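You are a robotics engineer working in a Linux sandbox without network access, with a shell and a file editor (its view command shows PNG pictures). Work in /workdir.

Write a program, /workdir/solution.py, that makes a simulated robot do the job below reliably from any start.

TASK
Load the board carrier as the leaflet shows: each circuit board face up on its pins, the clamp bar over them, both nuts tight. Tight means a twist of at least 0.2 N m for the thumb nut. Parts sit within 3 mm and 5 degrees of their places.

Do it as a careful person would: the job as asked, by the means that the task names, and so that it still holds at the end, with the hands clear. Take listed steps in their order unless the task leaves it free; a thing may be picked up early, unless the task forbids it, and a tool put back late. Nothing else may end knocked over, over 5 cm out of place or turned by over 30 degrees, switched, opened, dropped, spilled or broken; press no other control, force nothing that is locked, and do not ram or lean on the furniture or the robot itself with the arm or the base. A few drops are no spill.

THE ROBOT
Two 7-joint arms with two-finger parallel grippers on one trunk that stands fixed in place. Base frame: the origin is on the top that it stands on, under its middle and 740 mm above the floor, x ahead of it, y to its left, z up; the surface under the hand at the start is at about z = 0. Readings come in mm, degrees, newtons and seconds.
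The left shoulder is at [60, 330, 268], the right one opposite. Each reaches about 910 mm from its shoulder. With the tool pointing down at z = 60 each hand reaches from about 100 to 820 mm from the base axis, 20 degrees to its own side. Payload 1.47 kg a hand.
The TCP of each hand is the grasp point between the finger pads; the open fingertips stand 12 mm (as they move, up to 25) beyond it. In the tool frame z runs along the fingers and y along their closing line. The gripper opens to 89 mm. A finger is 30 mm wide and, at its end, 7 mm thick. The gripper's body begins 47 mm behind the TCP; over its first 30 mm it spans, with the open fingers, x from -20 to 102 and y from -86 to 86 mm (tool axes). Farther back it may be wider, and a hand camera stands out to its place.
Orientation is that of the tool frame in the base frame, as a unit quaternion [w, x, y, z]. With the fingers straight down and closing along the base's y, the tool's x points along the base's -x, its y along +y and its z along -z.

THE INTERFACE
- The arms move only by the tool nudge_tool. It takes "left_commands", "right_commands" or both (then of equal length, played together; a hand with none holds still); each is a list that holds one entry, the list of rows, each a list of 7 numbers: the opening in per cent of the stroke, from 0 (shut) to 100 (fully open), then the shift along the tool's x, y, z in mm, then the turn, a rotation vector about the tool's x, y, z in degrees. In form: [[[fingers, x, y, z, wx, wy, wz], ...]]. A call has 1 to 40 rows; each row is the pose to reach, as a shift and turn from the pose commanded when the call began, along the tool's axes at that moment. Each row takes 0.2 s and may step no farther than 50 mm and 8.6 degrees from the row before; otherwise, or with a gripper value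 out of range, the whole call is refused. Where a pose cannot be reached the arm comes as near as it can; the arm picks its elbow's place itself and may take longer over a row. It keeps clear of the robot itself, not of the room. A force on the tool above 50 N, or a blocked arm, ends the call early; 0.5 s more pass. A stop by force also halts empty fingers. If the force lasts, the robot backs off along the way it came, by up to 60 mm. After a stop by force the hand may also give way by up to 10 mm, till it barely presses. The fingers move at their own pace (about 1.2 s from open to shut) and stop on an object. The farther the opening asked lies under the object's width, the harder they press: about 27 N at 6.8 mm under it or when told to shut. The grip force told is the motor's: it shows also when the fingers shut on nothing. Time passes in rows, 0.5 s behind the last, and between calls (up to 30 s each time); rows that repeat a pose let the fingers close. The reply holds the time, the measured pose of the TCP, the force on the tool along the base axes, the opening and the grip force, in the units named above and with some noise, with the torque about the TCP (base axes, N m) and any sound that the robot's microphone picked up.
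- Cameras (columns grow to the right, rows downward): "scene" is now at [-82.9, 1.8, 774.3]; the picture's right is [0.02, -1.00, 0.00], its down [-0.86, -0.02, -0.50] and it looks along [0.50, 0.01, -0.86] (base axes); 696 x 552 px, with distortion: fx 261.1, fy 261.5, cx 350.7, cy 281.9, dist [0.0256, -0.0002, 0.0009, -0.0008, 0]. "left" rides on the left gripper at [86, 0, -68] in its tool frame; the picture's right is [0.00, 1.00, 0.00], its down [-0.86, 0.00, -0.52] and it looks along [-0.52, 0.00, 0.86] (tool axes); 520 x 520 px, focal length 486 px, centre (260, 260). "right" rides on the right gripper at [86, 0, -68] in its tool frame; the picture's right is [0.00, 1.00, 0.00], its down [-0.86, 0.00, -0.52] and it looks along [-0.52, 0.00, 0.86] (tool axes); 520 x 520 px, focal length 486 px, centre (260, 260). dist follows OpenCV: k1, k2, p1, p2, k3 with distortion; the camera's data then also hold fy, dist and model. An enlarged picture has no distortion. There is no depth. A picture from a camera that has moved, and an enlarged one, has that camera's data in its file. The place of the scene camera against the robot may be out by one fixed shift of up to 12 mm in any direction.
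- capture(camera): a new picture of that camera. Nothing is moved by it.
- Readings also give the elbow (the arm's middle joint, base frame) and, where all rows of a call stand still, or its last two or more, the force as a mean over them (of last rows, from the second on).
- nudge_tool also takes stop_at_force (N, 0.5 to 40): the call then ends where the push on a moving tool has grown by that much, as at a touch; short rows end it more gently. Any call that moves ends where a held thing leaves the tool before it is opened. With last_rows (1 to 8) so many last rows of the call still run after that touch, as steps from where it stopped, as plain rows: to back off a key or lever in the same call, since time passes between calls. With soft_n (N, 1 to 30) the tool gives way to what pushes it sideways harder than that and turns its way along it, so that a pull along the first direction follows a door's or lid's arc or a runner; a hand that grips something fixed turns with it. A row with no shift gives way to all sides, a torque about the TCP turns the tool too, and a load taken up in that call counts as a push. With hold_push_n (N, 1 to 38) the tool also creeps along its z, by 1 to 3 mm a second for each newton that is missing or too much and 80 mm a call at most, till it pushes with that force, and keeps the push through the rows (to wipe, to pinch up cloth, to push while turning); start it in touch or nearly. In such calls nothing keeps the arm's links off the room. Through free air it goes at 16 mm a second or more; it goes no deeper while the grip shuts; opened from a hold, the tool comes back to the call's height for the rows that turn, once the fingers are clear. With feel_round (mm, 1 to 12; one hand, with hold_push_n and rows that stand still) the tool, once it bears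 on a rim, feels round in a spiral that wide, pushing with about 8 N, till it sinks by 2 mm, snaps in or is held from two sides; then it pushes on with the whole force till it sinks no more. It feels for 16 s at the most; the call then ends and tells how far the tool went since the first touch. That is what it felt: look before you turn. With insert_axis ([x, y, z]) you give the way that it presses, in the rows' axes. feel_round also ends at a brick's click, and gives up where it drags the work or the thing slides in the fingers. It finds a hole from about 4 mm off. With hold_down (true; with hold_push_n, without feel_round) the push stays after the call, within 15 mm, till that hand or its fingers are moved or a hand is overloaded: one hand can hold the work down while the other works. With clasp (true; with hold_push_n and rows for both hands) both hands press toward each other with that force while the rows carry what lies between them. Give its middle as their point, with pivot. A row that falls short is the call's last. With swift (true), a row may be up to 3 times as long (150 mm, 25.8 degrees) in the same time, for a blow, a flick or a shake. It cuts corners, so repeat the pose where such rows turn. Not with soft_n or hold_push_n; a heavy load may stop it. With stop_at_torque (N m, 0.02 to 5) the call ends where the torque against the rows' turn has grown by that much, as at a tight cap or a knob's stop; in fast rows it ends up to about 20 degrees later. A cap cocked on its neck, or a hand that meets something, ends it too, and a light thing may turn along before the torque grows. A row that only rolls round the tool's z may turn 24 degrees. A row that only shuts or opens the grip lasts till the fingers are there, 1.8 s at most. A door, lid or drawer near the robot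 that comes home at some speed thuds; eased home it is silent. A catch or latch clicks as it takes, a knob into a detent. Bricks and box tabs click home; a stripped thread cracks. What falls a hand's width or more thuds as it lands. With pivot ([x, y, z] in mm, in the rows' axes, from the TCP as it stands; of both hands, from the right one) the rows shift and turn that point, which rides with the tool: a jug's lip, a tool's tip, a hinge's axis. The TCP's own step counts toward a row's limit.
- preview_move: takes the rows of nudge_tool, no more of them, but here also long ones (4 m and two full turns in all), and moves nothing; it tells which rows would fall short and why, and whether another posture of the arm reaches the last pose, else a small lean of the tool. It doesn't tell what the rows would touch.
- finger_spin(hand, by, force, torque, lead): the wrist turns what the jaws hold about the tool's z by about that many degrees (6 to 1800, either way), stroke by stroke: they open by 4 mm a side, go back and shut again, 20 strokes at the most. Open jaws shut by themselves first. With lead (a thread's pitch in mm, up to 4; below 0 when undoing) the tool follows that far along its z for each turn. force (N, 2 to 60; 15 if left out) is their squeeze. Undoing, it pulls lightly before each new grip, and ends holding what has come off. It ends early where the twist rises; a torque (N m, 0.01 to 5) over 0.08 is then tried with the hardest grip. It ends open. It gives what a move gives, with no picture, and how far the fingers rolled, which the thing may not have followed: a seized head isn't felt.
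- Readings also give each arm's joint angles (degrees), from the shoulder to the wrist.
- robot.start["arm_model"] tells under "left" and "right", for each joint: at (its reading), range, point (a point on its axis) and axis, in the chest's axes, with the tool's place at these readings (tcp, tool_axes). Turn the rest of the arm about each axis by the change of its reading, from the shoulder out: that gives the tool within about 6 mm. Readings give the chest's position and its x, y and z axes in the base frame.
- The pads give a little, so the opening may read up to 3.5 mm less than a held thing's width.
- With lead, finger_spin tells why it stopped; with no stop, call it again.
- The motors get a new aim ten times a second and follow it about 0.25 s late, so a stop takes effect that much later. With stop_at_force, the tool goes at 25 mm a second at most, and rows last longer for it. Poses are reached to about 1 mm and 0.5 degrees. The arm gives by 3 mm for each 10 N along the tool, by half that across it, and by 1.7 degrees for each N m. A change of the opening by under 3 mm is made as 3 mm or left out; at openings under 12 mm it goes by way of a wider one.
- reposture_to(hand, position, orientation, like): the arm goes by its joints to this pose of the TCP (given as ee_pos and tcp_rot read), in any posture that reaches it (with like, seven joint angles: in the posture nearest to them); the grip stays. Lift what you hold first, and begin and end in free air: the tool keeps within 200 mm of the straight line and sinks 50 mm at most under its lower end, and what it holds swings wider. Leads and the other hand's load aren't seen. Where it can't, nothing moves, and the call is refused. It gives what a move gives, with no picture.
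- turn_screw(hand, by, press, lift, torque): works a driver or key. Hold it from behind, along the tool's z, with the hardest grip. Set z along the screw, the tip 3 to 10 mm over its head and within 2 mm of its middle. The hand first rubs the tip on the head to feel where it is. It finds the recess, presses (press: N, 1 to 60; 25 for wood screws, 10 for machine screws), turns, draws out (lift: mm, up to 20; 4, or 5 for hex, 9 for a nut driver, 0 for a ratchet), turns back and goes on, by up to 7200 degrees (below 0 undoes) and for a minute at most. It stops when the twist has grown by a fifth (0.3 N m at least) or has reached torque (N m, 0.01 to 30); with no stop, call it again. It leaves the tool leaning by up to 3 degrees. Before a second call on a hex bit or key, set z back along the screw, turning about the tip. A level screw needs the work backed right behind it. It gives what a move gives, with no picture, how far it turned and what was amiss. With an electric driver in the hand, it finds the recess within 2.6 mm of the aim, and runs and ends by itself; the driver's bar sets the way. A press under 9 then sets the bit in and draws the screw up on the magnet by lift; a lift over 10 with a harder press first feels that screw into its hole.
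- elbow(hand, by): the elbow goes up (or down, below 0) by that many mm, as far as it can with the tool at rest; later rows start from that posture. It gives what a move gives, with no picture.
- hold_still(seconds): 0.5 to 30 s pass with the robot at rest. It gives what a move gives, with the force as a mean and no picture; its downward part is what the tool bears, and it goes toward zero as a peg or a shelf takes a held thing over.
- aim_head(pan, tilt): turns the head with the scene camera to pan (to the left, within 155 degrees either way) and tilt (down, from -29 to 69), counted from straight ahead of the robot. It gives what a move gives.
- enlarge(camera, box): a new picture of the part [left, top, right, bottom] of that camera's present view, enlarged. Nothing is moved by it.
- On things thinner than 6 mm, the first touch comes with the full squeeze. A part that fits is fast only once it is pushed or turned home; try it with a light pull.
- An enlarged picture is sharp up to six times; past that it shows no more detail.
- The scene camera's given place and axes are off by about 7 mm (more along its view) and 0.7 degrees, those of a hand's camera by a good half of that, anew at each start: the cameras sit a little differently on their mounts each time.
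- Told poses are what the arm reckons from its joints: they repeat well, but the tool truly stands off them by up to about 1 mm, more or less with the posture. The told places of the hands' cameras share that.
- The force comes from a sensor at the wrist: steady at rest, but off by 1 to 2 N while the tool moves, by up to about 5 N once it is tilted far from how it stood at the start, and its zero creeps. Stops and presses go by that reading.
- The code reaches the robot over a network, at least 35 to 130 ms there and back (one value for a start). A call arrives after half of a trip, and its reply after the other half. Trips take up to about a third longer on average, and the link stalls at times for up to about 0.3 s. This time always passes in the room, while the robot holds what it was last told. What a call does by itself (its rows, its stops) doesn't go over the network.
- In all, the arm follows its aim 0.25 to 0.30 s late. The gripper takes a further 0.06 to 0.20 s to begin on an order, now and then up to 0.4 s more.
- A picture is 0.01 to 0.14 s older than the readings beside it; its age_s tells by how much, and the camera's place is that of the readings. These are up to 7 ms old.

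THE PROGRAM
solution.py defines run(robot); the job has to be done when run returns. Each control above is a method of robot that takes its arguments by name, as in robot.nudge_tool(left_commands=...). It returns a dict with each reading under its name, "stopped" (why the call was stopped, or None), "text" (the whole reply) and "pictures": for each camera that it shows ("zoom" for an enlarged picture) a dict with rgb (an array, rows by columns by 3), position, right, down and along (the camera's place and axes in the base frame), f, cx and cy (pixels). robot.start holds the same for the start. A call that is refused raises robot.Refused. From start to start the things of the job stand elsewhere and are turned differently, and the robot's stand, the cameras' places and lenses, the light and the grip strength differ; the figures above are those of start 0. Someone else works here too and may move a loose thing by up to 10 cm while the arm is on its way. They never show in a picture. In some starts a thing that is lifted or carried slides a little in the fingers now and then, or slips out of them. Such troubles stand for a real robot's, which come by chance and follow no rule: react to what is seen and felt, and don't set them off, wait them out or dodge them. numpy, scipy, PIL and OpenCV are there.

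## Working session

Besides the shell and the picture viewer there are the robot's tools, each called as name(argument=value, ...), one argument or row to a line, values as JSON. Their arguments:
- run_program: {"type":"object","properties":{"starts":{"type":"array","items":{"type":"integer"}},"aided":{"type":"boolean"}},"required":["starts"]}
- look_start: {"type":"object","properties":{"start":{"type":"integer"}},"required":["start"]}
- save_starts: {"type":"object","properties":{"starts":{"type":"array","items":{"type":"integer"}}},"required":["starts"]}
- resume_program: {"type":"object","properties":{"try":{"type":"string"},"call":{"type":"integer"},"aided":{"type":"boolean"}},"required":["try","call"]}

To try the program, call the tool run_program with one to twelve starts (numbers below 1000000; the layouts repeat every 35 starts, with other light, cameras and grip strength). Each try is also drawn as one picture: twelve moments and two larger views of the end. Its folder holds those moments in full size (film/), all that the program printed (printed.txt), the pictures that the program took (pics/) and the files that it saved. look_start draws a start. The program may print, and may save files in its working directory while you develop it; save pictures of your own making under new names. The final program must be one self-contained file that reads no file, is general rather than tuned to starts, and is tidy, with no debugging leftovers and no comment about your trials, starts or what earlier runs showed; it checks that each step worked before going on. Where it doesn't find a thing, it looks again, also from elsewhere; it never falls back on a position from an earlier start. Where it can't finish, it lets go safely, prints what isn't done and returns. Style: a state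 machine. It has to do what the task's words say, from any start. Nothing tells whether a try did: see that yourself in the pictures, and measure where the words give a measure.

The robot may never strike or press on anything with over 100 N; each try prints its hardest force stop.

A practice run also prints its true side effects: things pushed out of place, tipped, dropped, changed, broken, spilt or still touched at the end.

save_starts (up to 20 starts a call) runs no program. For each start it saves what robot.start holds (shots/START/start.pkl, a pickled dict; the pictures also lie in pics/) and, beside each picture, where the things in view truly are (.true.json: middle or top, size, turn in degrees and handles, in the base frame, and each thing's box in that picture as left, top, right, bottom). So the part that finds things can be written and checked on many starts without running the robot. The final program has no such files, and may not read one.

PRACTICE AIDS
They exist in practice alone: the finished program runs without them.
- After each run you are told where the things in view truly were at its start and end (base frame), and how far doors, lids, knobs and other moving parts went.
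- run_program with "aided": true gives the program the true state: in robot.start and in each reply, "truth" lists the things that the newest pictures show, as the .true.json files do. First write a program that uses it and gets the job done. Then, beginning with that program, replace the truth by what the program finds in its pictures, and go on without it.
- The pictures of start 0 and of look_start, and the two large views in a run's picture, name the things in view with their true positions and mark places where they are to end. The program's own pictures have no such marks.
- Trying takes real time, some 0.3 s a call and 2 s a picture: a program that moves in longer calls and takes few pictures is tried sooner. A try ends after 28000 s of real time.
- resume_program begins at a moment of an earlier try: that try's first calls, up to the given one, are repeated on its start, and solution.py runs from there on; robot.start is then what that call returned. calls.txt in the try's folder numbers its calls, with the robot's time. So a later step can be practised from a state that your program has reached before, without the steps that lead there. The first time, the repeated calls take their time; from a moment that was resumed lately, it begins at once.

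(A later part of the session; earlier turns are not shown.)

```bash
cd /workdir; sed -n 1,420p dev/p4.py
```

```text
# ---------------------------------------------------------------- the job

@dataclass
class Handling:
    """How a part that lies in a certain way is found and taken."""
    tops: tuple             # heights at which its top may be found, the usual one first
    lying: tuple            # the spread of a fit when it lies free
    good: float             # the score from which it is believed to be seen
    fair: float             # and from which it is believed to be still there
    yaws: dict              # of the hand against the part, and what each costs
    depth: float            # of the fingertips under its top
    floor: float            # the deepest that the corner of a leaning fingertip may go
    least: float            # the least bite that holds it
    leans: tuple = (0, 15, -15, 28, -28)    # of the hand, the best first; above 0 its camera rises
    shifts: tuple = (0,)    # of the fingertips from its middle, along the tool's x
    aside: float = 0.0      # how far along the tool's x the camera looks at it from
    entry: float = 0.0      # how far over its seat it meets the pins or studs
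    gripped: tuple = ANYHOW     # the spread of a fit when it is held in the usual grip
    flip: tuple = ()        # if it lies the wrong way: the roll and the lean of the hand that tip it over
    handicap: float = 0.0   # by how much it must outscore the other ways of lying


BAR_TOP = PAD_TOP + BOARD_THICK + BAR_THICK
BOARD = Handling((REST_TOP + BOARD_THICK, BOARD_THICK, PIN_TOP), ANYHOW, 0.7, 0.55,
                 {90: 0, -90: 0, 0: 3, 180: 3}, 7.5, 10, 1, shifts=(0, 8, -8, 16, -16),
                 entry=PIN_TOP - PAD_TOP, gripped=(0.7, 20, 8, 12, 4, 1.5))
BAR = Handling((BAR_THICK, BAR_TOP), (20, 20, 8, 0.1, 3, 20), 0.78, 0.7, {0: 0, 180: 0}, 9, 9, 2, aside=110,
               entry=STUD_TOP - BAR_TOP + BAR_THICK, gripped=(0.01, 20, 8, 0.1, 12, 20))
ROLLED_BAR = replace(BAR, tops=(20, 40), lying=(20, 20, 8, 5, 3, 20), good=0.7, fair=0.55, flip=(0, 0),
                     handicap=0.05)
NUT = Handling((NUT_TALL, NUT_TALL + BAR_TOP), (20, 20, 8, 0.1, 0.1, 20), 0.74, 0.52,
               dict.fromkeys(range(0, 360, 30), 0), 11.5, 15, 3, entry=STUD_TOP - BAR_TOP)
FALLEN_NUT = replace(NUT, leans=(-28, -15, 0, 15), flip=(0, 62))
LYING_NUT = replace(FALLEN_NUT, tops=(2 * HEAD_RADIUS, 42, 60), lying=(20, 20, 8, 0.1, 0.1, 40),
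                    yaws={0: 0}, depth=24, floor=26, least=9, shifts=(3,))
HANDLING = {
    **dict.fromkeys(BOARD_SIZES, BOARD),
    **{f'{kind} overturned': replace(BOARD, good=0.88, fair=0.6, leans=(-28, -22), flip=(0, 80), handicap=0.35)
       for kind in BOARD_SIZES},
    'bar': BAR,
    'bar askew': ROLLED_BAR,
    'bar on its edge': replace(ROLLED_BAR, good=0.8, handicap=0.08),
    'bar on its side': replace(BAR, tops=(28, 55), depth=12, floor=12, least=4, leans=(0,), flip=(40, 0),
                               handicap=0.1),
    'nut': NUT,
    'nut overturned': replace(FALLEN_NUT, depth=16.5, floor=18, least=6.5),
    'nut on its side': LYING_NUT,
    'nut leaning': replace(LYING_NUT, flip=(0, 38), handicap=0.05)}
LOOK_HEIGHT = 60.0
SAFE_HEIGHT = 110.0
PLAY = 9.0                  # by how much the fingers open wider than the part, and are told to shut narrower
# Points in a finger, from its opening of PLAY to its grip: across it, outward, and from its tip.
FINGER = np.array([(x, y, z) for x in range(-15, 16, 3) for y in (1, 6, 11.5, 18.5) for z in range(0, -31, -5)
                   if y < 12 or z <= -10])
SEATED = 2.8                # how far over its seat a part may stop
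BAR_THREADED = 7.5          # lower than this the bar is on both studs, and slides down once it is let go
FEELS = [(0, 0, 0), (0, 0.7, 0), (0, -0.7, 0), (0.7, 0, 0), (-0.7, 0, 0), (0, 0, 0.3), (0, 0, -0.3),
         (1.6, 0, 0), (-1.6, 0, 0), (0, 1.6, 0), (0, -1.6, 0)]     # shifts and turns to try where it catches
PITCH = 1.0
SNUG, FIRM, TIGHT = 0.1, 0.23, 0.45     # N m
PATIENCE = 12               # setbacks in a row
MOST_TRIES = 30             # of going for one part
MOST_TIME = 3000.0


@dataclass
class Grip:
    way: tuple          # the hand's yaw, lean and shift
    pose: np.ndarray    # of the tool, in the part's frame
    width: float        # 0 for shut fingertips that press on its top
    endwise: bool       # a board is held by its ends
    grounded: bool      # the fingertips meet something before their full depth
    cost: float

    @property
    def opening(self):
        """Of the fingers as they come and go."""
        return (self.width or 40) + PLAY


@dataclass(eq=False)
class Part:
    name: str
    kind: str
    seat: np.ndarray            # in the carrier's frame
    side: int = 0               # where it waits: 1 on the left, -1 on the right
    home: np.ndarray = None     # where it was first seen
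    place: np.ndarray = None    # where it was last known to be
    form: str = None            # its kind, and how it lies there unless that is the right way up
    seen: bool = False
    done: bool = False
    tight: bool = False

    @property
    def shape(self):
        return SHAPES[self.form or self.kind]

    @property
    def handling(self):
        return HANDLING[self.form or self.kind]

    def note(self, place, form):
        self.place, self.form, self.seen = place, form, True
        self.home = place if self.home is None else self.home

    def grip(self, way, ground):
        """The grip with the hand at this yaw, lean and shift, as deep as the ground lets the fingers go."""
        (yaw, lean, shift), handling = way, self.handling
        width, length = self.shape.size[:2][::1 if yaw % 180 == 90 else -1]
        facing = pose_at(yaw=yaw) @ FINGERS_DOWN
        depth = min(handling.depth, handling.floor - 15 * abs(np.sin(np.radians(lean))))
        tips = pose_at(shift, 0, depth) @ turned([0, lean, 0])
        fingers = np.vstack([(FINGER + (0, width / 2, 0)) * (1, side, 1) for side in (-1, 1)])
        lift = max(ground.depths(carry(self.place @ facing @ tips, fingers)).max() / self.place[2, 2], 0)
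        tips = raised(tips, -lift)

        # A fingertip's corner catches a low edge; its rounded end rides up over it.
        along, _, under = carry(tips, np.linspace((-15, 0, 0), (15, 0, 0), 31)).T
        beside = np.abs(along) < (length / 2 - 2 if self.shape.period else 4)
        bite = under[beside].max(initial=0) - (0 if lean and beside[under.argmax()] else 2)
        cost = np.inf
        if bite >= handling.least:
            spare = (bite - handling.least) / max(handling.least / 3, 1)
            cost = (handling.yaws[yaw] + abs(lean - handling.leans[0]) / 4 + abs(shift) / 40
                    + 12 / (1 + spare) ** 2 + (along[beside & (under > 0)].mean() / 10) ** 2)
        return Grip(way, facing @ tips @ pose_at(z=-tip_reach(width)), width, handling.yaws[yaw] > 0, lift > 0, cost)

    def press(self, yaw, lean):
        """The shut fingertips on the part's highest level, as a grip of no width."""
        body = carry(self.place, self.shape.corners())
        tips = pose_at(*body[:, :2].mean(axis=0), body[:, 2].max(), yaw_of(self.place) + yaw) @ FINGERS_DOWN
        tool = tips @ turned([0, lean, 0]) @ pose_at(12 * np.sign(lean), 0, -tip_reach(0))
        return Grip((yaw, lean, 0), inverse(self.place) @ tool, 0, False, True, 40 + lean + 3 * (yaw % 180 > 0))

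    def load(self, in_hand):
        """Balls round the part, in the tool's frame."""
        wide, long, _ = self.shape.size
        places = np.unique([(t * max(wide - long, 0) / 2, 0, -5) for t in np.linspace(-1, 1, 9)], axis=0)
        return np.c_[carry(in_hand, places), np.full(len(places), np.hypot(min(wide, long), long) / 2)]

    def alike(self, pose):
        """This pose, and the others in which the part looks the same."""
        return [pose @ pose_at(yaw=yaw) for yaw in np.arange(0, 360, self.shape.period or 30)]

    def off(self, pose, other):
        """By how many mm and degrees two poses of the part differ."""
        step = min((as_step(inverse(other) @ each) for each in self.alike(pose)), key=lambda s: abs(s[5]))
        return np.linalg.norm(step[:3]), np.linalg.norm(step[3:] if self.shape.period else step[3:5])


def visit(pose, aside):
    """The tool's poses for work at a pose: where it looks from, the pose itself, and its way out."""
    return [pose @ pose_at(aside, 0, -LOOK_HEIGHT), pose, pose @ pose_at(z=-LOOK_HEIGHT)]


class State(Enum):
    SURVEY = auto()
    CALIBRATE = auto()
    LOCATE = auto()
    CHOOSE = auto()
    REVIEW = auto()
    HUNT = auto()
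    APPROACH = auto()
    DRAG = auto()
    GRASP = auto()
    CARRY = auto()
    INSERT = auto()
    STAGE = auto()
    TURN_OVER = auto()
    WIND = auto()
    VERIFY = auto()
    RECOVER = auto()
    PUT_BACK = auto()
    FINISH = auto()


class Job:
    """The state machine. Each state is the method of its name, and gives the next state."""

    def __init__(self, robot):
        self.rig = Rig(robot)
        self.arms = list(self.rig.arms.values())
        self.parts = [Part(f'{kind} board on pad {index + 1}', kind, pad_seat(index), side)
                      for index, (kind, _, _, side) in enumerate(PADS)]
        self.parts += [Part('clamp bar', 'bar', BAR_SEAT), Part('first nut', 'nut', nut_seat(-1)),
                       Part('second nut', 'nut', nut_seat(1))]
        self.boards, self.bar, self.nuts = self.parts[:-3], self.parts[-3], self.parts[-2:]
        self.part = self.arm = self.grip = self.in_hand = self.carrier = self.scene_error = None
        self.scene, self.reviewed = [], False
        self.misses = []        # kinds and places where a close look found no such part
        self.unsearched = []    # spots that the hunt for the part has yet to look at
        self.tried = []         # the ways in which the part has been gone for, and where
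        self.setbacks = 0
        self.free_twist = 0.0   # what the torque sensor reads with open fingers

    def run(self, state=State.SURVEY):
        while state is not State.FINISH and self.rig.readings['clock'] < MOST_TIME:
            dbg('state', state, self)
            try:
                state = getattr(self, state.name.lower())()
            except Setback as setback:
                print(f'{state.name.lower()}: {setback}')
                self.setbacks += 1
                state = State.RECOVER if self.setbacks <= PATIENCE else State.FINISH
        dbg('state', State.FINISH, self)
        self.finish()

    def seat(self, part):
        return self.carrier @ part.seat

    def carrier_shape(self):
        return carrier_shape([i for i, board in enumerate(self.boards) if board.done])

    def ground(self):
        """What the fingers may meet besides the part: the carrier, the rests and the other parts."""
        boxes = [(self.carrier, CARRIER_SIZE)] + [(level(self.seat(nut), STUD_TOP), (6, 6)) for nut in self.nuts]
        for board in self.boards:
            size, pad = np.array(BOARD_SIZES[board.kind]), level(self.seat(board), PAD_TOP)
            boxes += [(pad, size - PAD_INSET)]
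            boxes += [(pad @ pose_at(*hole, PIN_TOP - PAD_TOP), (6, 6)) for hole in board_holes(*size)]
            if board.home is not None:
                boxes += [(level(board.home, REST_PLATE), REST_CELL),
                          (level(board.home, REST_TOP), size - REST_INSET)]
        return Ground(boxes + [(part.place, part.shape.size[:2]) for part in self.parts
                               if part is not self.part and part.home is not None])

    # ------------------------------------------------------------ finding

    def photograph(self):
        """The scene camera's whole view, and the bench in three enlarged pieces."""
        whole = View(self.rig.picture('scene'))
        views = [whole]
        for y in (-330, 40, 410):
            pixels = whole.project(np.array([(x, y + dy, 0) for x in (60, 700) for dy in (-210, 210)]))
            box = np.r_[np.maximum(pixels.min(0), 0), np.minimum(pixels.max(0), whole.clear.shape[::-1])]
            views.append(View(self.rig.picture('scene', box)))
        for view in views:
            view.camera = view.told @ (np.eye(4) if self.scene_error is None else self.scene_error)
            dbg('view', 'scene', view)
        return views

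    def survey(self):
        """Clear the view and find the carrier."""
        calibrated, room, left = self.scene_error is not None, self.rig.room, self.rig.arms['left']
        if not calibrated:
            room.cabinet = max(room.cabinet, (left.balls(left.posture) @ (0, 1, 0, 1)).max() + 15)
        for arm in self.arms:
            arm.park()
        if not calibrated:
            self.rig.call('aim_head', pan=room.pan, tilt=60 + 4 * (self.setbacks % 3))
        self.scene = self.photograph()
        shape, views = self.carrier_shape(), self.scene[1:]
        shapes = [shape, carrier_shape(range(len(PADS)))] if calibrated else []
        found = [fit(each, self.carrier, views, RESTING, 6.0) for each in shapes]
        if all(sighting.score < 0.8 for sighting in found):
            found += search(shape, views, (120, 560, -280, 380), PLATE_TOP, RESTING if calibrated else SCENE)
        best = max(found, key=lambda sighting: sighting.score, default=None)
        dbg('fit', 'carrier', shape, best, self.scene[2])
        if best is None or best.score < 0.65:
            raise Setback("the carrier isn't seen")
        self.carrier = level(best.pose, PLATE_TOP) if calibrated else best.pose
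        if calibrated:
            return State.LOCATE
        return State.SURVEY if self.turn_post_away() else State.CALIBRATE

    def turn_post_away(self):
        """Choose another pan if the post's bracket would be in the way of turning a nut."""
        room = self.rig.room
        studs = np.array([(*self.seat(nut)[:2, 3], 97, 0) for nut in self.nuts])
        pan = next((pan for pan in (room.pan, 20, -20, 35, -35) if gaps(studs, room.post(pan)) > 54), room.pan)
        changed, room.pan = pan != room.pan, pan
        return changed

    def map_room(self):
        room, edge = self.rig.room, find_bench_edge(self.scene[0])
        leaflet = find_leaflet(self.scene[0], (420, 640, -300, 320))
        room.cabinet = 480.0 if edge is None else edge
        room.leaflet = room.leaflet if leaflet is None else leaflet
        dbg('print', 'room', room.cabinet, room.leaflet is not None and as_step(level(room.leaflet, 0)))

    def calibrate(self):
        """Learn how the three cameras sit, from their views of the empty carrier."""
        self.map_room()
        seen, self.carrier = self.carrier, level(self.carrier, PLATE_TOP)
        for arm in self.arms[::-1]:
            self.arm = arm
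            self.calibrate_hand()
        self.scene_error = inverse(self.scene[0].told) @ self.carrier @ inverse(seen) @ self.scene[0].camera
        dbg('print', 'scene error', as_step(self.scene_error))
        for view in self.scene:
            view.camera = view.told @ self.scene_error
        self.map_room()
        self.rig.room.carrier = self.carrier
        for part in self.parts:
            part.place = pose_at(y=400 * part.side) @ self.seat(part)
        self.setbacks = 0
        return State.LOCATE

    def calibrate_hand(self):
        arm, plans = self.arm, []
        for yaw in range(0, 360, 20):
            pose = pose_at(*self.carrier[:2, 3], 165 + 10 * self.setbacks, yaw) @ FINGERS_DOWN @ pose_at(x=70)
            plans += filter(None, [arm.plan([pose], STROKE)])
        plans = sorted((plan for plan in plans if plan.cost < 4), key=lambda plan: plan.posture[6])
        if len(plans) < 5:
            raise Setback(f"the {arm.side} hand can't get round the carrier")
        shape, views, poses = self.carrier_shape(), [], []
        for index in np.linspace(0, len(plans) - 1, 4).round().astype(int):
            arm.travel(plans[index])
            view = arm.look()
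            found = search(shape, [view], around(self.carrier, 50), PLATE_TOP, SCENE, 1,
                           yaw_of(self.carrier) + np.arange(-4, 5))
            if found and found[0].score > 0.75:
                views.append(view)
                poses.append(found[0].pose)
        if len(views) < 3:
            raise Setback(f"the {arm.side} camera doesn't show the carrier")
        sighting, mount = calibrate(shape, PLATE_TOP, views, poses)
        dbg('fit', 'carrier', shape, sighting, views[0])
        dbg('print', 'mount', arm.side, as_step(mount))
        if sighting.score < 0.75:
            raise Setback(f"the {arm.side} camera can't be calibrated")
        arm.mount, self.carrier = mount, sighting.pose

    def bench(self):
        """The region in which the parts may lie."""
        cabinet = self.rig.room.cabinet
        return 70, 700, max(cabinet - BENCH_WIDE, -580), min(cabinet, 660)

    def leaflet_body(self):
        """The leaflet's corners, in a list that is empty if it wasn't found. Its pictures look like parts."""
        leaflet = self.rig.room.leaflet
        return [] if leaflet is None else [carry(leaflet, LEAFLET.corners() + (0, LEAFLET_LONG / 2, 0))]

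    def locate(self):
        """Find the loose parts in the scene camera's views."""
        fitted = [carry(self.seat(part), part.shape.corners(3)) for part in self.parts if part.done]
        views = [view.without(self.leaflet_body() + fitted) for view in self.scene[1:]]
        loose = [part for part in self.parts if not part.done]
        kinds = sorted({part.kind for part in loose})
        found = [(sighting, kind) for kind in kinds
                 for sighting in search(SHAPES[kind], views, self.bench(), HANDLING[kind].tops[0], RESTING, 6)]
        dbg('print', 'found', [(k[:3], *np.round(as_step(s.pose)[[0, 1, 5]]).astype(int).tolist(), round(float(s.score), 2)) for s, k in found if s.score > 0.8])
        known, poses = list(self.misses), {kind: [] for kind in kinds}
        for sighting, kind in sorted(found, key=lambda pair: -pair[0].score):
            rivals = [place for other, place in known if (other == 'bar') == (kind == 'bar')]
            if sighting.score > 0.85 and sighting.seen > 0.5 and all(apart(sighting.pose, r) > 24 for r in rivals):
                poses[kind].append(sighting.pose)
                known.append((kind, sighting.pose))
        for kind in kinds:
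            parts = [part for part in loose if part.kind == kind]
            distances = np.array([[apart(part.place, pose) for pose in poses[kind]] for part in parts])
            pairs = dict(zip(*linear_sum_assignment(distances)))
            for index, part in enumerate(parts):
                part.seen = False
                if index in pairs:
                    part.note(poses[kind][pairs[index]], kind)
        return State.CHOOSE

    def review(self):
        """Before the bar covers them, check that all the boards are still in their seats."""
        self.survey()
        views = [view.without([carry(self.bar.place, self.bar.shape.corners(3))]) for view in self.scene[1:]]
        for board in self.boards:
            sighting = fit(board.shape, self.seat(board), views, LEVEL, 4.0)
            dbg('print', 'review', board.name, sighting.score, sighting.seen, board.off(sighting.pose, self.seat(board)))
            board.done = sighting.score > 0.7 and board.off(sighting.pose, self.seat(board))[0] < 2.5
        self.reviewed = all(board.done for board in self.boards)
        return State.LOCATE

    def candidates(self, view, near, radius):
        """Sightings of the part, however it lies, within a radius of a pose; each with its form."""
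        part = self.part
        family = self.nuts if part in self.nuts else self.boards if part in self.boards else []
        view = view.without(self.leaflet_body() + [carry(other.place, other.shape.corners(3)) for other in family
                                                   if other is not part and (other.done or other.seen)])
        for reach in (2.5, 9.0):
            yield fit(part.shape, part.place, [view], part.handling.lying, reach), part.form or part.kind
        for form in (form for form in HANDLING if form.startswith(part.kind)):
            shape, spread = SHAPES[form], HANDLING[form].lying
            if part in self.boards:
                yield from ((fit(shape, pose, [view], spread), form) for pose in red_patches(shape, view))
            if part not in self.boards or form == part.kind:    # by its outline, a board's back looks like a pad
                yield from ((sighting, form) for top in HANDLING[form].tops
                            for sighting in search(shape, [view], around(near, radius), top, spread))

    def sight(self, view, near, radius):
        """Look for the part in a hand's view and note how it lies. Gives whether it is there."""
        part, ground, believed = self.part, self.ground(), []
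        for sighting, form in self.candidates(view, near, radius):
            pose, handling = sighting.pose, HANDLING[form]
            depths = ground.depths(carry(pose, SHAPES[form].underside()))
            astray = max(-depths.max(), np.percentile(depths, 80))      # afloat, or sunk in the ground
            merit = sighting.score - 0.012 * max(astray - 2, 0) - 0.2 * (1 - sighting.seen) * (part is not self.bar)
            expected = part.seen and (apart(pose, near) < 12 if part in self.nuts else
                                      form == part.form and max(part.off(pose, near)) < 5)
            dbg('candidate', form, sighting, merit)
            if merit > (handling.fair if expected else handling.good) and sighting.seen > 0.45:
                believed.append((merit - handling.handicap, pose, form))
                if expected and believed[-1][0] > 0.95:
                    break
        dbg('sightings', view)
        if not believed:
            return False
        merit, pose, form = max(believed, key=itemgetter(0))
        if tilt_of(pose) < 3:
            top = next((top for top in HANDLING[form].tops if abs(top - pose[2, 3]) < 2), pose[2, 3])
            pose = level(fit(SHAPES[form], level(pose, top), [view], LEVEL, 1.8).pose, top)
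        dbg('fit', form.replace(' ', '_'), SHAPES[form], Sighting(pose, merit, 1), view)
        part.note(pose, form)
        return True

    def hunt(self):
        """Look for the part with the hands' cameras: where it was from three sides, then all over the bench."""
        _, _, right, left = self.bench()
        if not self.unsearched:
            spots = [pose_at(x, y) for x in (170, 370, 570) for y in np.linspace(right + 100, left - 100, 6)]
            self.unsearched = 3 * [self.part.place] + sorted(spots, key=lambda spot: apart(spot, self.part.place))
```

```bash
cd /workdir; sed -n 421,900p dev/p4.py
```

```text
        while self.unsearched:
            spot, looks = self.unsearched.pop(0), []
            for arm, aside in product(self.arms, (0, 40, -40, 80, -80, 130, -130, 180)):
                heading = 120 * len(self.unsearched) + 50 * self.setbacks + aside
                plan = arm.plan([pose_at(*spot[:2, 3], 210, heading) @ FINGERS_DOWN @ pose_at(x=80)], STROKE)
                looks += [(plan.cost + apart(spot, arm.base) / 150 + abs(aside) / 20, plan, arm)] if plan else []
            if not looks:
                continue
            _, plan, self.arm = min(looks, key=itemgetter(0))
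            self.arm.set_opening(STROKE)
            self.arm.travel(plan)
            if self.sight(self.arm.look(), spot, 150):
                self.misses = []
                return State.APPROACH
        raise Setback(f"the {self.part.name} isn't seen anywhere")

    def doubt(self, why):
        """Stop believing in the part's place."""
        self.part.seen = False
        self.misses.append((self.part.kind, self.part.place))
        return Setback(f'the {self.part.name} {why}')

    # ------------------------------------------------------------ taking

    def choose(self):
        waiting = [part for part in self.parts if not part.done] + [nut for nut in self.nuts if not nut.tight]
        if not waiting:
            return State.FINISH
        self.part = waiting[0]
        if self.part is self.bar and not self.reviewed:
            return State.REVIEW
        if self.part.done:
            self.part.note(self.seat(self.part), self.part.kind)
        return State.APPROACH if self.part.seen else State.HUNT

    def on_stud(self, pose):
        return (self.part.form == 'nut' and apart(pose, self.seat(self.part)) < 9
                and tilt_of(pose) < 10 and BAR_TOP + 12 < pose[2, 3] < STUD_TOP + 25)

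    def stroke_cost(self, arm, width, posture):
        """What it costs that a nut can't be turned far from this posture."""
        return -arm.free_roll(1, width + PLAY, posture) / 100

    def plan_delivery(self, arm, in_hand, width, goal, near):
        """The best plan for bringing the part, held thus, over a goal, and the pose it would get there."""
        choices, load = [], self.part.load(in_hand)
        for pose in self.part.alike(goal):
            plan = arm.plan(visit(pose @ inverse(in_hand), -30), width + PLAY, load, near)
            if plan:
                plan.cost += abs(plan.posture[6] - near[6]) / 200
                plan.cost += self.stroke_cost(arm, width, plan.posture) if self.on_stud(goal) else 0
                choices.append((plan, pose))
        return min(choices, key=lambda choice: choice[0].cost, default=(None, None))

    def staging_place(self):
        return raised(self.seat(self.bar), NUT_TALL)

    def grips(self):
        """For each yaw and lean of the hand the best grip on the part, and its cost; the cheapest first."""
        part, handling, ground, best = self.part, self.part.handling, self.ground(), []
        tried = [way for way, place in self.tried if apart(place, part.place) < 8]
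        for yaw, lean in product(handling.yaws, [0] if self.on_stud(part.place) else handling.leans):
            grips = [part.grip((yaw, lean, shift), ground) for shift in handling.shifts]
            best.append(min([(grip.cost + 5 * tried.count(grip.way), grip) for grip in grips], key=itemgetter(0)))
        if not self.on_stud(part.place):
            best += [(grip.cost, grip) for grip in starmap(part.press, product(range(0, 360, 45), (0, 25)))]
        return sorted((pair for pair in best if pair[0] < np.inf), key=itemgetter(0))

    def onward_cost(self, arm, grip, posture):
        """What it costs to go on with the part from this grip and posture."""
        part = self.part
        if part.handling.flip or not grip.width:
            return 0.0
        if self.on_stud(part.place):
            return self.stroke_cost(arm, grip.width, posture)
        goal = self.staging_place() if part.kind == 'nut' and grip.way[1] else self.seat(part)
        plan, _ = self.plan_delivery(arm, inverse(grip.pose), grip.width, goal, posture)
        return plan.cost if plan else np.inf

    def plan_pick(self):
        """Which arm takes the part, with what grip and by what plan. Dearer grips count only if need be."""
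        part, choices, enough = self.part, [], np.inf
        for cost, grip in self.grips():
            if cost > enough:
                break
            grasp = part.place @ grip.pose
            for arm in self.arms:
                plan = arm.plan(visit(grasp, part.handling.aside), grip.opening)
                onward = self.onward_cost(arm, grip, plan.posture) if plan else np.inf
                if onward < np.inf:
                    effort = apart(grasp, arm.base) / 300 + 0.3 * (arm is not self.arm)
                    choices.append((cost + plan.cost + onward + effort, arm, grip, plan))
                    enough = min(enough, cost + max(plan.cost - 4, 1))
        if not choices:
            raise self.doubt('seems out of reach')
        dbg('print', 'pick', [(round(float(c[0]), 1), c[1].side, c[2].way, round(float(c[2].cost), 1)) for c in sorted(choices, key=itemgetter(0))[:4]])
        return min(choices, key=itemgetter(0))[1:]

    def approach(self):
        """Go over the part and take a close look."""
        part, expected, form = self.part, self.part.place, self.part.form
        if len(self.tried) > MOST_TRIES:
            return State.FINISH
        self.arm, self.grip, plan = self.plan_pick()
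        self.tried.append((self.grip.way, expected))
        self.arm.set_opening(self.grip.opening)
        self.arm.travel(plan)
        view = self.arm.look()
        if not self.sight(view, expected, 25):
            raise self.doubt("isn't where it was")
        if not part.shape.period:
            part.place = pose_at(*part.place[:3, 3], yaw_of(expected))
        part.place = min(part.alike(part.place), key=lambda pose: abs(wrap(yaw_of(pose) - yaw_of(expected))))
        if part.form != form or max(part.off(part.place, expected)) > 12:
            return State.APPROACH
        if part.kind != 'nut' and part.off(part.place, self.seat(part))[0] < 5 and self.is_seated(view):
            return State.VERIFY
        if not self.grip.width:
            return State.DRAG
        planned, self.grip = self.grip, part.grip(self.grip.way, self.ground())
        return State.GRASP if self.grip.cost < planned.cost + 2 else State.APPROACH

    def way_out(self):
        """The shift, over ground that doesn't rise, after which the part lies most freely."""
        part, ground, choices = self.part, self.ground(), []
        under, ring = (carry(part.place, part.shape.underside(margin)) for margin in (0, 18))
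        for heading, length in product(range(0, 360, 15), (20, 40)):
            shift = length * turn([0, 0, heading])[:, 0]
            sunk = [np.maximum(ground.depths(under + t * shift), 0).mean() for t in np.linspace(0, 1, 9)]
            crowding = np.maximum(ground.depths(ring + shift), 0).mean()
            room = self.rig.room.clearance(np.r_[part.place[:2, 3] + shift[:2], SAFE_HEIGHT, 0][None])
            choices.append((3 * max(sunk) + crowding + length / 200 - min(room, 120) / 60, shift))
        dbg('print', 'ways out', [(round(float(c), 2), s.round()) for c, s in sorted(choices, key=itemgetter(0))[:4]])
        return sorted(choices, key=itemgetter(0))[len(self.tried) // 3][1]

    def drag(self):
        """Press on a part that can't be gripped where it lies, and draw it into the open."""
        arm, part, shift = self.arm, self.part, pose_at(*self.way_out())
        touch = part.place @ part.press(*self.grip.way[:2]).pose
        arm.set_opening(0)
        arm.glide(raised(touch, 8))
        if not arm.move(raised(touch, -14), 2, stop_at_force=4):
            raise self.doubt("isn't felt")
        arm.move(shift @ raised(arm.aim, -1.5), 4, stop_at_force=15)
        arm.rise(SAFE_HEIGHT)
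        part.place, part.seen, self.unsearched = shift @ part.place, False, []
        return State.HUNT

    def grasp(self):
        arm, part, grip, handling = self.arm, self.part, self.grip, self.part.handling
        grasp = part.place @ grip.pose
        arm.glide(grasp @ pose_at(z=-24))
        if arm.move(grasp @ pose_at(z=2.5 * grip.grounded), 3, stop_at_force=4):
            arm.move(raised(arm.aim, -2))   # so that the tips stay down as they close
        view = arm.look()
        sighting = fit(part.shape, part.place, [view], handling.lying, 4.0)
        dbg('fit', 'between', part.shape, sighting, view)
        if sighting.score < handling.fair or part.off(sighting.pose, part.place)[0] > 4:
            raise Setback(f'the {part.name} has been moved')
        self.in_hand = inverse(arm.pose) @ part.place
        self.in_hand[1, 3] = 0
        corners = carry(inverse(self.in_hand), [(x, 0, tip_reach(grip.width)) for x in (-15, 15)])
        dbg('print', 'bite', -corners[:, 2].min())
        if -corners[:, 2].min() < handling.least - 2:
            raise Setback(f"the fingers can't get down beside the {part.name}")
        self.squeeze()
        self.unsearched = []
        if self.on_stud(part.place):
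            return State.WIND
        arm.load = part.load(self.in_hand)
        if arm.move(raised(arm.aim, 14), 5, stop_at_force=30 if grip.grounded else 7):
            arm.load = arm.load[:0]
            raise Setback(f"the {part.name} doesn't come free")
        arm.glide(arm.aim @ pose_at(z=12 - LOOK_HEIGHT), 12)
        if handling.flip:
            return State.TURN_OVER
        return State.STAGE if part.kind == 'nut' and tilt_of(self.in_hand) > 3 else State.CARRY

    def is_gripped(self):
        return abs(self.arm.opening - self.grip.width) < 4

    def squeeze(self):
        self.free_twist = self.arm.reading('ft_torque')[2]
        self.arm.set_opening(self.grip.width - PLAY)
        if not self.is_gripped():
            raise Setback(f"the {self.part.name} isn't between the fingers")

    def let_go(self):
        self.arm.set_opening(self.grip.opening)
        self.arm.load = self.arm.load[:0]
        self.arm.glide(self.arm.aim @ pose_at(z=-LOOK_HEIGHT))

    # ------------------------------------------------------------ fitting

    def bring(self, goal):
        """Carry the part over a goal. Gives the pose that it is to get there."""
        plan, pose = self.plan_delivery(self.arm, self.in_hand, self.grip.width, goal, self.arm.posture)
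        if plan is None:
            raise Setback(f"the {self.part.name} can't be brought to its place")
        self.arm.travel(plan)
        return pose

    def lower(self, goal, entry):
        """Lower the held part to a goal till it touches. Gives how far over the goal it stays."""
        target = goal @ inverse(self.in_hand)
        self.arm.glide(raised(target, entry + 4))
        self.arm.move(raised(target, -2.5), 1.5, stop_at_force=5)
        if not self.is_gripped():
            raise Setback(f'the {self.part.name} has slipped out')
        height = (self.arm.pose @ self.in_hand)[2, 3] - goal[2, 3]
        dbg('print', 'height', height)
        return height

    def measure_hold(self, view):
        """See how the part now sits in the fingers."""
        part, held = self.part, None
        unusual = self.grip.grounded or self.grip.endwise
        for slide, reach in product([0] if part.kind == 'bar' else [0, 5, -5, 10, -10], (1.8, 4.0, 9.0)):
            start = self.arm.pose @ pose_at(x=slide) @ self.in_hand
            sighting = fit(part.shape, start, [view], ANYHOW if unusual else part.handling.gripped, reach)
            if held is None or sighting.score > held.score + 0.04:
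                held = sighting
        dbg('fit', 'held', part.shape, held, view)
        dbg('print', 'slid', as_step(inverse(self.arm.pose @ self.in_hand) @ held.pose))
        if held.score < part.handling.fair or not self.is_gripped():
            raise Setback(f"the {part.name} isn't seen in the hand")
        self.in_hand = inverse(self.arm.pose) @ held.pose
        view.hide(carry(held.pose, part.shape.corners(2)))

    def measure_carrier(self, view):
        sighting = fit(self.carrier_shape(), self.carrier, [view], RESTING, 6.0)
        dbg('fit', 'carrier', self.carrier_shape(), sighting, view)
        if sighting.score < 0.55:
            raise Setback("the carrier isn't where it was")
        self.carrier = level(sighting.pose, sighting.pose[2, 3])

    def carry(self):
        self.bring(self.seat(self.part))
        return State.INSERT

    def insert(self):
        arm, part = self.arm, self.part
        view = arm.look()
        self.measure_hold(view)
        self.measure_carrier(view)
        if part.kind == 'nut' and (tilt_of(self.in_hand) > 4 or abs(self.in_hand[0, 3]) > 2):
            return State.STAGE
        heading = yaw_of(arm.pose @ self.in_hand)
        seat = min(part.alike(self.seat(part)), key=lambda pose: abs(wrap(yaw_of(pose) - heading)))
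        height = self.lower(seat, part.handling.entry)
        if part.kind == 'nut':
            if not 1.5 < height < part.handling.entry + 2.5:
                raise Setback(f"the {part.name} doesn't find its stud")
            arm.move(raised(arm.aim, -0.8))
            part.place, arm.load = raised(seat, height), arm.load[:0]
            return State.WIND
        # Held by its ends, a board stops with a finger on its pad, and slides down its pins by itself.
        enough = part.handling.entry + 2 if self.grip.endwise else SEATED
        if height > enough:
            self.measure_hold(arm.look())
            height = (arm.pose @ self.in_hand)[2, 3] - seat[2, 3]
        for x, y, yaw in FEELS:
            if height > enough:
                height = self.lower(seat @ pose_at(x, y, 0, yaw), height - 2)
        if height > (BAR_THREADED if part is self.bar else enough):
            raise Setback(f"the {part.name} doesn't go down")
        self.let_go()
        part.place = seat
        return State.VERIFY

    def set_down(self, goal):
        pose = self.bring(goal)
        self.lower(pose, 8)
        self.let_go()
        self.part.place = pose

    def stage(self):
        """Set a nut that is held askew down on the bar, to take it again upright."""
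        self.set_down(self.staging_place())
        return State.APPROACH

    def clear_spots(self):
        """The poses on the bench in which there is room for the part, the nearest first."""
        ground, (_, _, right, left) = self.ground(), self.bench()
        patch = self.part.shape.underside(28)[::3] * (1, 1, 0) + (0, 0, 2)
        spots = [pose_at(x, y, 0, yaw) for x, y, yaw in product(
            range(200, 640, 40), np.arange(right + 120, left - 80, 40), range(0, 360, 45))]
        for spot in sorted(spots, key=lambda spot: apart(spot, self.arm.aim)):
            points = carry(spot, patch)
            if ground.depths(points).max() < 0 < self.rig.room.clearance(np.c_[points, np.full(len(points), 30)]):
                yield spot

    def plan_tipping(self):
        """Where the hand tips the held part over, just above a clear spot, and the plan for getting there."""
        arm, part, choices = self.arm, self.part, []
        spots = list(islice(self.clear_spots(), 160)) + (part.alike(level(part.home, 0)) if part is self.bar else [])
        roll, lean = part.handling.flip
        for spot, side in product(spots, {roll, -roll}):
            leaning = FINGERS_DOWN @ turned([side, lean, 0])
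            held = leaning @ self.in_hand
            height = max(-carry(held, part.shape.corners())[:, 2].min(), 20)
            for gap in (-2, 8, 18, 30):
                pose = spot @ pose_at(*-held[:2, 3], height + gap) @ leaning
                plan = arm.plan([raised(pose, LOOK_HEIGHT), pose], STROKE, arm.load)
                if plan:
                    way = min(arm.way_cost([arm.posture, plan.posture]), 30)
                    choices.append((plan.cost + way + gap + apart(pose, arm.aim) / 150, plan, pose))
                    break
        if not choices:
            raise Setback(f'there is no room to turn the {part.name} over')
        dbg('print', 'tipping', [(round(float(c[0]), 1), round(c[1].cost, 1), c[2][:3, 3].round(), c[1].posture.round()) for c in sorted(choices, key=itemgetter(0))[:3]])
        return sorted(choices, key=itemgetter(0))[self.setbacks % len(choices)][1:]

    def turn_over(self):
        """Tip a part that lies the wrong way over, by leaning the hand far, and let it go."""
        arm, part = self.arm, self.part
        plan, pose = self.plan_tipping()
        arm.travel(plan)
        arm.glide(raised(pose, 16))
        arm.move(pose, 2, stop_at_force=4)
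        part.place, part.seen = level(arm.pose @ self.in_hand, HANDLING[part.kind].tops[0]), False
        arm.set_opening(self.grip.opening + PLAY)
        arm.load = arm.load[:0]
        arm.glide(raised(arm.aim @ pose_at(z=-20), 3))
        arm.rise(SAFE_HEIGHT)
        return State.HUNT

    def is_seated(self, view):
        part = self.part
        sighting = fit(part.shape, part.place, [view], part.handling.lying, 6.0)
        if sighting.score > part.handling.fair:
            view = view.without([carry(sighting.pose, part.shape.corners(2))])
        self.measure_carrier(view)
        distance, angle = part.off(sighting.pose, self.seat(part))
        dbg('fit', 'placed', part.shape, sighting, view)
        dbg('print', 'placed', distance, angle, sighting.pose[2, 3] - self.seat(part)[2, 3])
        return (sighting.score > part.handling.fair and angle < 3.5
                and distance < {'nut': 3.5, 'bar': 6.0}.get(part.kind, 2.5))

    def verify(self):
        if not self.is_seated(self.arm.look()):
            self.part.tight = False
            raise Setback(f"the {self.part.name} isn't in its seat")
        self.part.done, self.setbacks = True, 0
        self.misses, self.unsearched, self.tried = [], [], []
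        return State.CHOOSE

    # ------------------------------------------------------------ the nuts

    def regrip(self):
        """Open, roll back as far as there is room, and take the nut again."""
        arm, opening = self.arm, self.grip.opening
        arm.set_opening(opening)
        back = arm.free_roll(-1, opening, arm.posture)
        if back < 10 or arm.roll(-back)[1]:
            raise Setback(f'there is no room to turn the {self.part.name}')
        self.squeeze()

    def screw(self, limit, target):
        """Turn the nut on, by `limit` degrees at most, till its twist reaches the target.

        Strokes are long while it runs free and short once it bears. Fingers that ride up over its lobes
        under a firm twist have given all that they can. Gives the angle, and whether the nut got there.
        """
        arm, gone, bearing_till = self.arm, 0.0, 25.0 * self.part.done
        twists, narrowest = [], arm.opening
        while gone < limit - 1:
            room = min(arm.free_roll(1, self.grip.opening, arm.posture), limit - gone)
            if room < min(15, limit - gone):
                self.regrip()
                narrowest = arm.opening
                continue
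            if gone < bearing_till:
                angle, stopped = arm.roll(min(room, 6), PITCH)
            else:
                angle, stopped = arm.roll(room, PITCH, stop_at_torque=SNUG)
            if not self.is_gripped():
                raise Setback(f'the {self.part.name} has left the fingers')
            gone += max(angle, 1)
            twists.append(arm.reading('ft_torque')[2] - self.free_twist)
            narrowest = min(narrowest, arm.opening)
            if twists[-1] >= target or (arm.opening > narrowest + 1 and np.sum(np.array(twists[-5:]) > FIRM) > 1):
                return gone, True
            if stopped or twists[-1] > SNUG / 2:
                bearing_till = gone + 25
        return gone, False

    def wind(self):
        """Start the first nut, run the second one down, then tighten the two in turn."""
        nut, other = self.part, self.nuts[self.part is self.nuts[0]]
        turns_left = (nut.place[2, 3] - self.seat(nut)[2, 3]) / PITCH
        if not other.done:
            # A nut that is run down alone levers the bar off the other stud.
            self.screw(360 * min(4.5, turns_left - 1.5), SNUG)
        else:
            gone, home = self.screw(360 * (turns_left + 3), TIGHT if nut.done else SNUG)
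            dbg('print', 'wound', gone, home)
            if not home:
                raise Setback(f"the {nut.name} doesn't get tight")
            nut.tight, other.tight = nut.done, other.tight and gone < 75
        nut.place = self.arm.pose @ self.in_hand
        self.let_go()
        return State.VERIFY

    # ------------------------------------------------------------ when something goes wrong

    def is_carrying(self):
        return self.arm is not None and len(self.arm.load) > 0 and self.is_gripped()

    def withdraw(self):
        """Take the hand up, open unless it still carries the part."""
        arm = self.arm
        if not self.is_carrying():
            if len(arm.load):
                self.part.place = level(arm.pose @ self.in_hand, self.part.handling.tops[0])
                self.part.seen = False
                arm.load = arm.load[:0]
            if self.grip and arm.opening < self.grip.opening - 2:
                arm.set_opening(self.grip.opening)
        arm.rise(SAFE_HEIGHT)

    def recover(self):
        if self.arm:
            self.withdraw()
        if self.is_carrying() and self.setbacks % 2:
            return State.TURN_OVER if self.part.handling.flip else State.CARRY
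        if self.is_carrying():
            return State.PUT_BACK
        return State.APPROACH if self.part and self.part.seen and self.setbacks % 3 else State.SURVEY

    def put_back(self):
        """Set the part down where it was taken or where it first lay, else on a clear spot."""
        arm, part = self.arm, self.part
        goals = [place for place in (part.place, part.home) if tilt_of(place) < 3]
        goals += [level(spot, part.shape.size[2]) for spot in islice(self.clear_spots(), 160)]
        self.set_down(next((goal for goal in goals if self.plan_delivery(
            arm, self.in_hand, self.grip.width, goal, arm.posture)[0]), part.home))
        self.reviewed = False
        return State.SURVEY

    def finish(self):
        """Set down what is still held, take the hands away and tell what isn't done."""
        steps = [self.withdraw] if self.arm else []
        steps += [self.put_back] if self.is_carrying() else []
        for step in steps + [arm.park for arm in self.arms]:
            try:
                step()
            except Setback as setback:
                print(f'finish: {setback}')
        undone = [f"the {part.name} isn't in place" for part in self.parts if not part.done]
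        undone += [f"the {nut.name} isn't tight" for nut in self.nuts if nut.done and not nut.tight]
        print('Not done: ' + '; '.join(undone) if undone else 'The carrier is loaded.')


def run(robot):
    Job(robot).run()
```

```bash
cd /workdir; cat dev/t_wind.py; python dev/t_wind.py runs/042_start248 runs/042_start257 runs/042_start258
```

```text
import sys,re,glob
import numpy as np
import cv2
rows=[]
for R in sys.argv[1:]:
    L=open(R+'/log.txt').read().split('\n')
    gb=[float(l.split()[4]) for l in L if l.startswith('   grip 41 ->') or l.startswith('   grip 25 ->')]
    seq=[];cur=None
    for l in L:
        if l.startswith('STATE WIND'): cur=[l.split()[2],[]]; seq.append(cur)
        m=re.match(r'\s+roll (-?\d+) .* o ([\d.]+) ([\d.]+) F \[(.*?)\] T \[(.*?)\]',l)
        if m and cur: cur[1].append((int(m[1]),float(m[2]),float(m[5].split()[2])))
    print(R,'grip %.1f'%np.median(gb))
    for name,s in seq[1:]:
        out=[];
        for a,o,t in s:
            if a<0: out.append('|')
            elif a>6: out.append('(%d)'%a)
            else: out.append('%d%s'%(round(t*100),'^' if o>26.2 else '' if o<25.4 else "'"))
        print('  ',name[:3],' '.join(out[-45:]))
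runs/042_start248 grip nan
   sec (280) (35) | (265) (35) | (265) (35) | (265) (35) | (265) (35) | (265) (35) | (275) (30) | (24) 26
   fir 2^ 3^ 2^ 3^ 2^ (250) | -3' 1 4 -1 4 (47) 9 7 6 14 15 12 13 20 7 11 15 19 20 21 28 20 24 24 40 40'
   sec -2' -12 46'
runs/042_start257 grip nan
   sec (270) | (300) | (300) | (300) | (300) | (300) | (300) | (44) 3 9 18
   fir 0' -1' 0' -2' -1' (245) | (130) 3^ 5^ 0^ -1^ 5^ 2^ 10^ 5^ 8^ 6^ -5' 8 14 6 6 11 7 5 3 19 13 23 27 14 31 32 20 | 12^ 8^ -10' 20 27 25 37 23' 26^
   sec 10^ 8^ -6' -5 31 24' 23^
runs/042_start258 grip nan
   fir -2' 2' 1' 0' 2' -1' (250) (25) | (275) (25) | (119)
   sec (260) | (305) | (305) | (305) | (300) | (305) | (305) | (53) -3 6 8
   fir (25) | 5^ 7^ 8^ 6^ 6^ 7^ 8^ 8^ 7^ 7^ 7^ 12^ 11^ 11' 4' 6 8 10 5 10 10 16 16 14 15 18 17 11 11 19 14 7 24 3 4 27 7 23 38 -1 6 23 47'
   sec 26 51'
numpy/_core/fromnumeric.py:3860: RuntimeWarning: Mean of empty slice.
  return _methods._mean(a, axis=axis, dtype=dtype,
numpy/_core/_methods.py:144: RuntimeWarning: invalid value encountered in scalar divide
  ret = ret.dtype.type(ret / rcount)
```

```bash
cd /workdir; ls runs/042_start259 | head -30; grep -n "STATE\|state\|insert:\|slid\|held" runs/042_start259/log.txt | tail -80
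```

```text
calls.txt
film
film.png
job000.pkl
job007.pkl
job032.pkl
job036.pkl
job042.pkl
job044.pkl
job049.pkl
job050.pkl
job054.pkl
job060.pkl
job062.pkl
job067.pkl
job068.pkl
job072.pkl
job078.pkl
job080.pkl
job085.pkl
job086.pkl
job090.pkl
job096.pkl
job098.pkl
job103.pkl
job104.pkl
job109.pkl
job115.pkl
job117.pkl
job122.pkl
217:   slid [-0.13  0.43  0.26  0.17  0.17  0.23]
224:STATE VERIFY narrow board on pad 6 t=222 call 143
228:STATE CHOOSE narrow board on pad 6 t=222 call 144
229:STATE APPROACH large board on pad 7 t=222 call 144
238:STATE GRASP large board on pad 7 t=230 call 150
246:STATE CARRY large board on pad 7 t=239 call 156
249:STATE INSERT large board on pad 7 t=242 call 158
250:   fit held v039_right [252.91  19.86  83.31] yaw 89.95 tilt 0.42 score 1.00 seen 0.83
251:   slid [ 0.45 -0.65  0.02 -0.01 -0.65  0.02]
258:STATE VERIFY large board on pad 7 t=250 call 163
262:STATE CHOOSE large board on pad 7 t=250 call 164
263:STATE APPROACH small board on pad 8 t=250 call 164
270:STATE GRASP small board on pad 8 t=255 call 168
278:STATE CARRY small board on pad 8 t=263 call 174
281:STATE INSERT small board on pad 8 t=266 call 176
282:   fit held v043_right [264.35 -49.41  83.47] yaw 90.22 tilt 0.84 score 0.94 seen 0.75
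283:   slid [ 0.36 -0.14  0.17  0.03 -0.86 -0.18]
290:STATE VERIFY small board on pad 8 t=274 call 181
294:STATE CHOOSE small board on pad 8 t=274 call 182
295:STATE REVIEW clamp bar t=274 call 182
306:STATE LOCATE clamp bar t=276 call 187
308:STATE CHOOSE clamp bar t=276 call 187
309:STATE APPROACH clamp bar t=276 call 187
316:STATE GRASP clamp bar t=282 call 191
324:STATE CARRY clamp bar t=292 call 197
327:STATE INSERT clamp bar t=294 call 199
328:   fit held v051_left [325.95  88.85  95.6 ] yaw 89.94 tilt 0.49 score 0.69 seen 0.20
329:   slid [-0.    0.28  0.5   0.    0.23 -0.02]
330:insert: the clamp bar isn't seen in the hand
331:STATE RECOVER clamp bar t=294 call 200
332:STATE CARRY clamp bar t=294 call 200
335:STATE INSERT clamp bar t=296 call 202
336:   fit held v052_left [325.95  88.85  95.61] yaw 89.93 tilt 0.46 score 0.69 seen 0.20
337:   slid [-0.    0.28  0.51  0.    0.21 -0.03]
338:insert: the clamp bar isn't seen in the hand
339:STATE RECOVER clamp bar t=296 call 203
340:STATE PUT_BACK clamp bar t=296 call 203
348:STATE SURVEY clamp bar t=308 call 209
351:STATE LOCATE clamp bar t=310 call 214
353:STATE CHOOSE clamp bar t=310 call 214
354:STATE REVIEW clamp bar t=310 call 214
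364:STATE LOCATE clamp bar t=310 call 218
366:STATE CHOOSE clamp bar t=310 call 218
367:STATE APPROACH clamp bar t=310 call 218
374:STATE GRASP clamp bar t=318 call 222
382:STATE CARRY clamp bar t=328 call 228
385:STATE INSERT clamp bar t=330 call 230
386:   fit held v063_left [326.74  28.14  94.24] yaw 90.12 tilt 0.27 score 0.93 seen 0.22
387:   slid [ 0.   -0.06 -0.36  0.   -0.51 -0.06]
394:STATE VERIFY clamp bar t=339 call 235
398:STATE CHOOSE clamp bar t=339 call 236
399:STATE APPROACH first nut t=339 call 236
406:STATE GRASP first nut t=346 call 240
414:STATE CARRY first nut t=357 call 246
417:STATE INSERT first nut t=360 call 248
418:   fit held v067_left [326.86 174.42 113.23] yaw -30.06 tilt 0.32 score 0.83 seen 0.75
419:   slid [-0.2   0.26  0.23 -0.27 -0.24  0.  ]
425:STATE WIND first nut t=364 call 252
454:STATE VERIFY first nut t=432 call 280
458:STATE CHOOSE first nut t=432 call 281
459:STATE APPROACH second nut t=432 call 281
467:STATE GRASP second nut t=441 call 286
475:STATE CARRY second nut t=451 call 292
478:STATE INSERT second nut t=457 call 294
479:   fit held v071_left [ 310.35 -113.23  111.68] yaw 179.65 tilt 0.45 score 0.84 seen 0.72
480:   slid [-0.24 -0.05 -0.12  0.13 -0.44  0.  ]
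486:STATE WIND second nut t=461 call 298
527:STATE VERIFY second nut t=552 call 336
531:STATE CHOOSE second nut t=552 call 337
532:STATE APPROACH first nut t=552 call 337
539:STATE GRASP first nut t=556 call 341
545:STATE WIND first nut t=564 call 345
580:STATE VERIFY first nut t=613 call 377
584:STATE CHOOSE first nut t=613 call 378
585:STATE APPROACH second nut t=613 call 378
593:STATE GRASP second nut t=622 call 383
599:STATE WIND second nut t=630 call 387
609:STATE VERIFY second nut t=641 call 395
613:STATE CHOOSE second nut t=641 call 396
614:STATE FINISH second nut t=641 call 396
```

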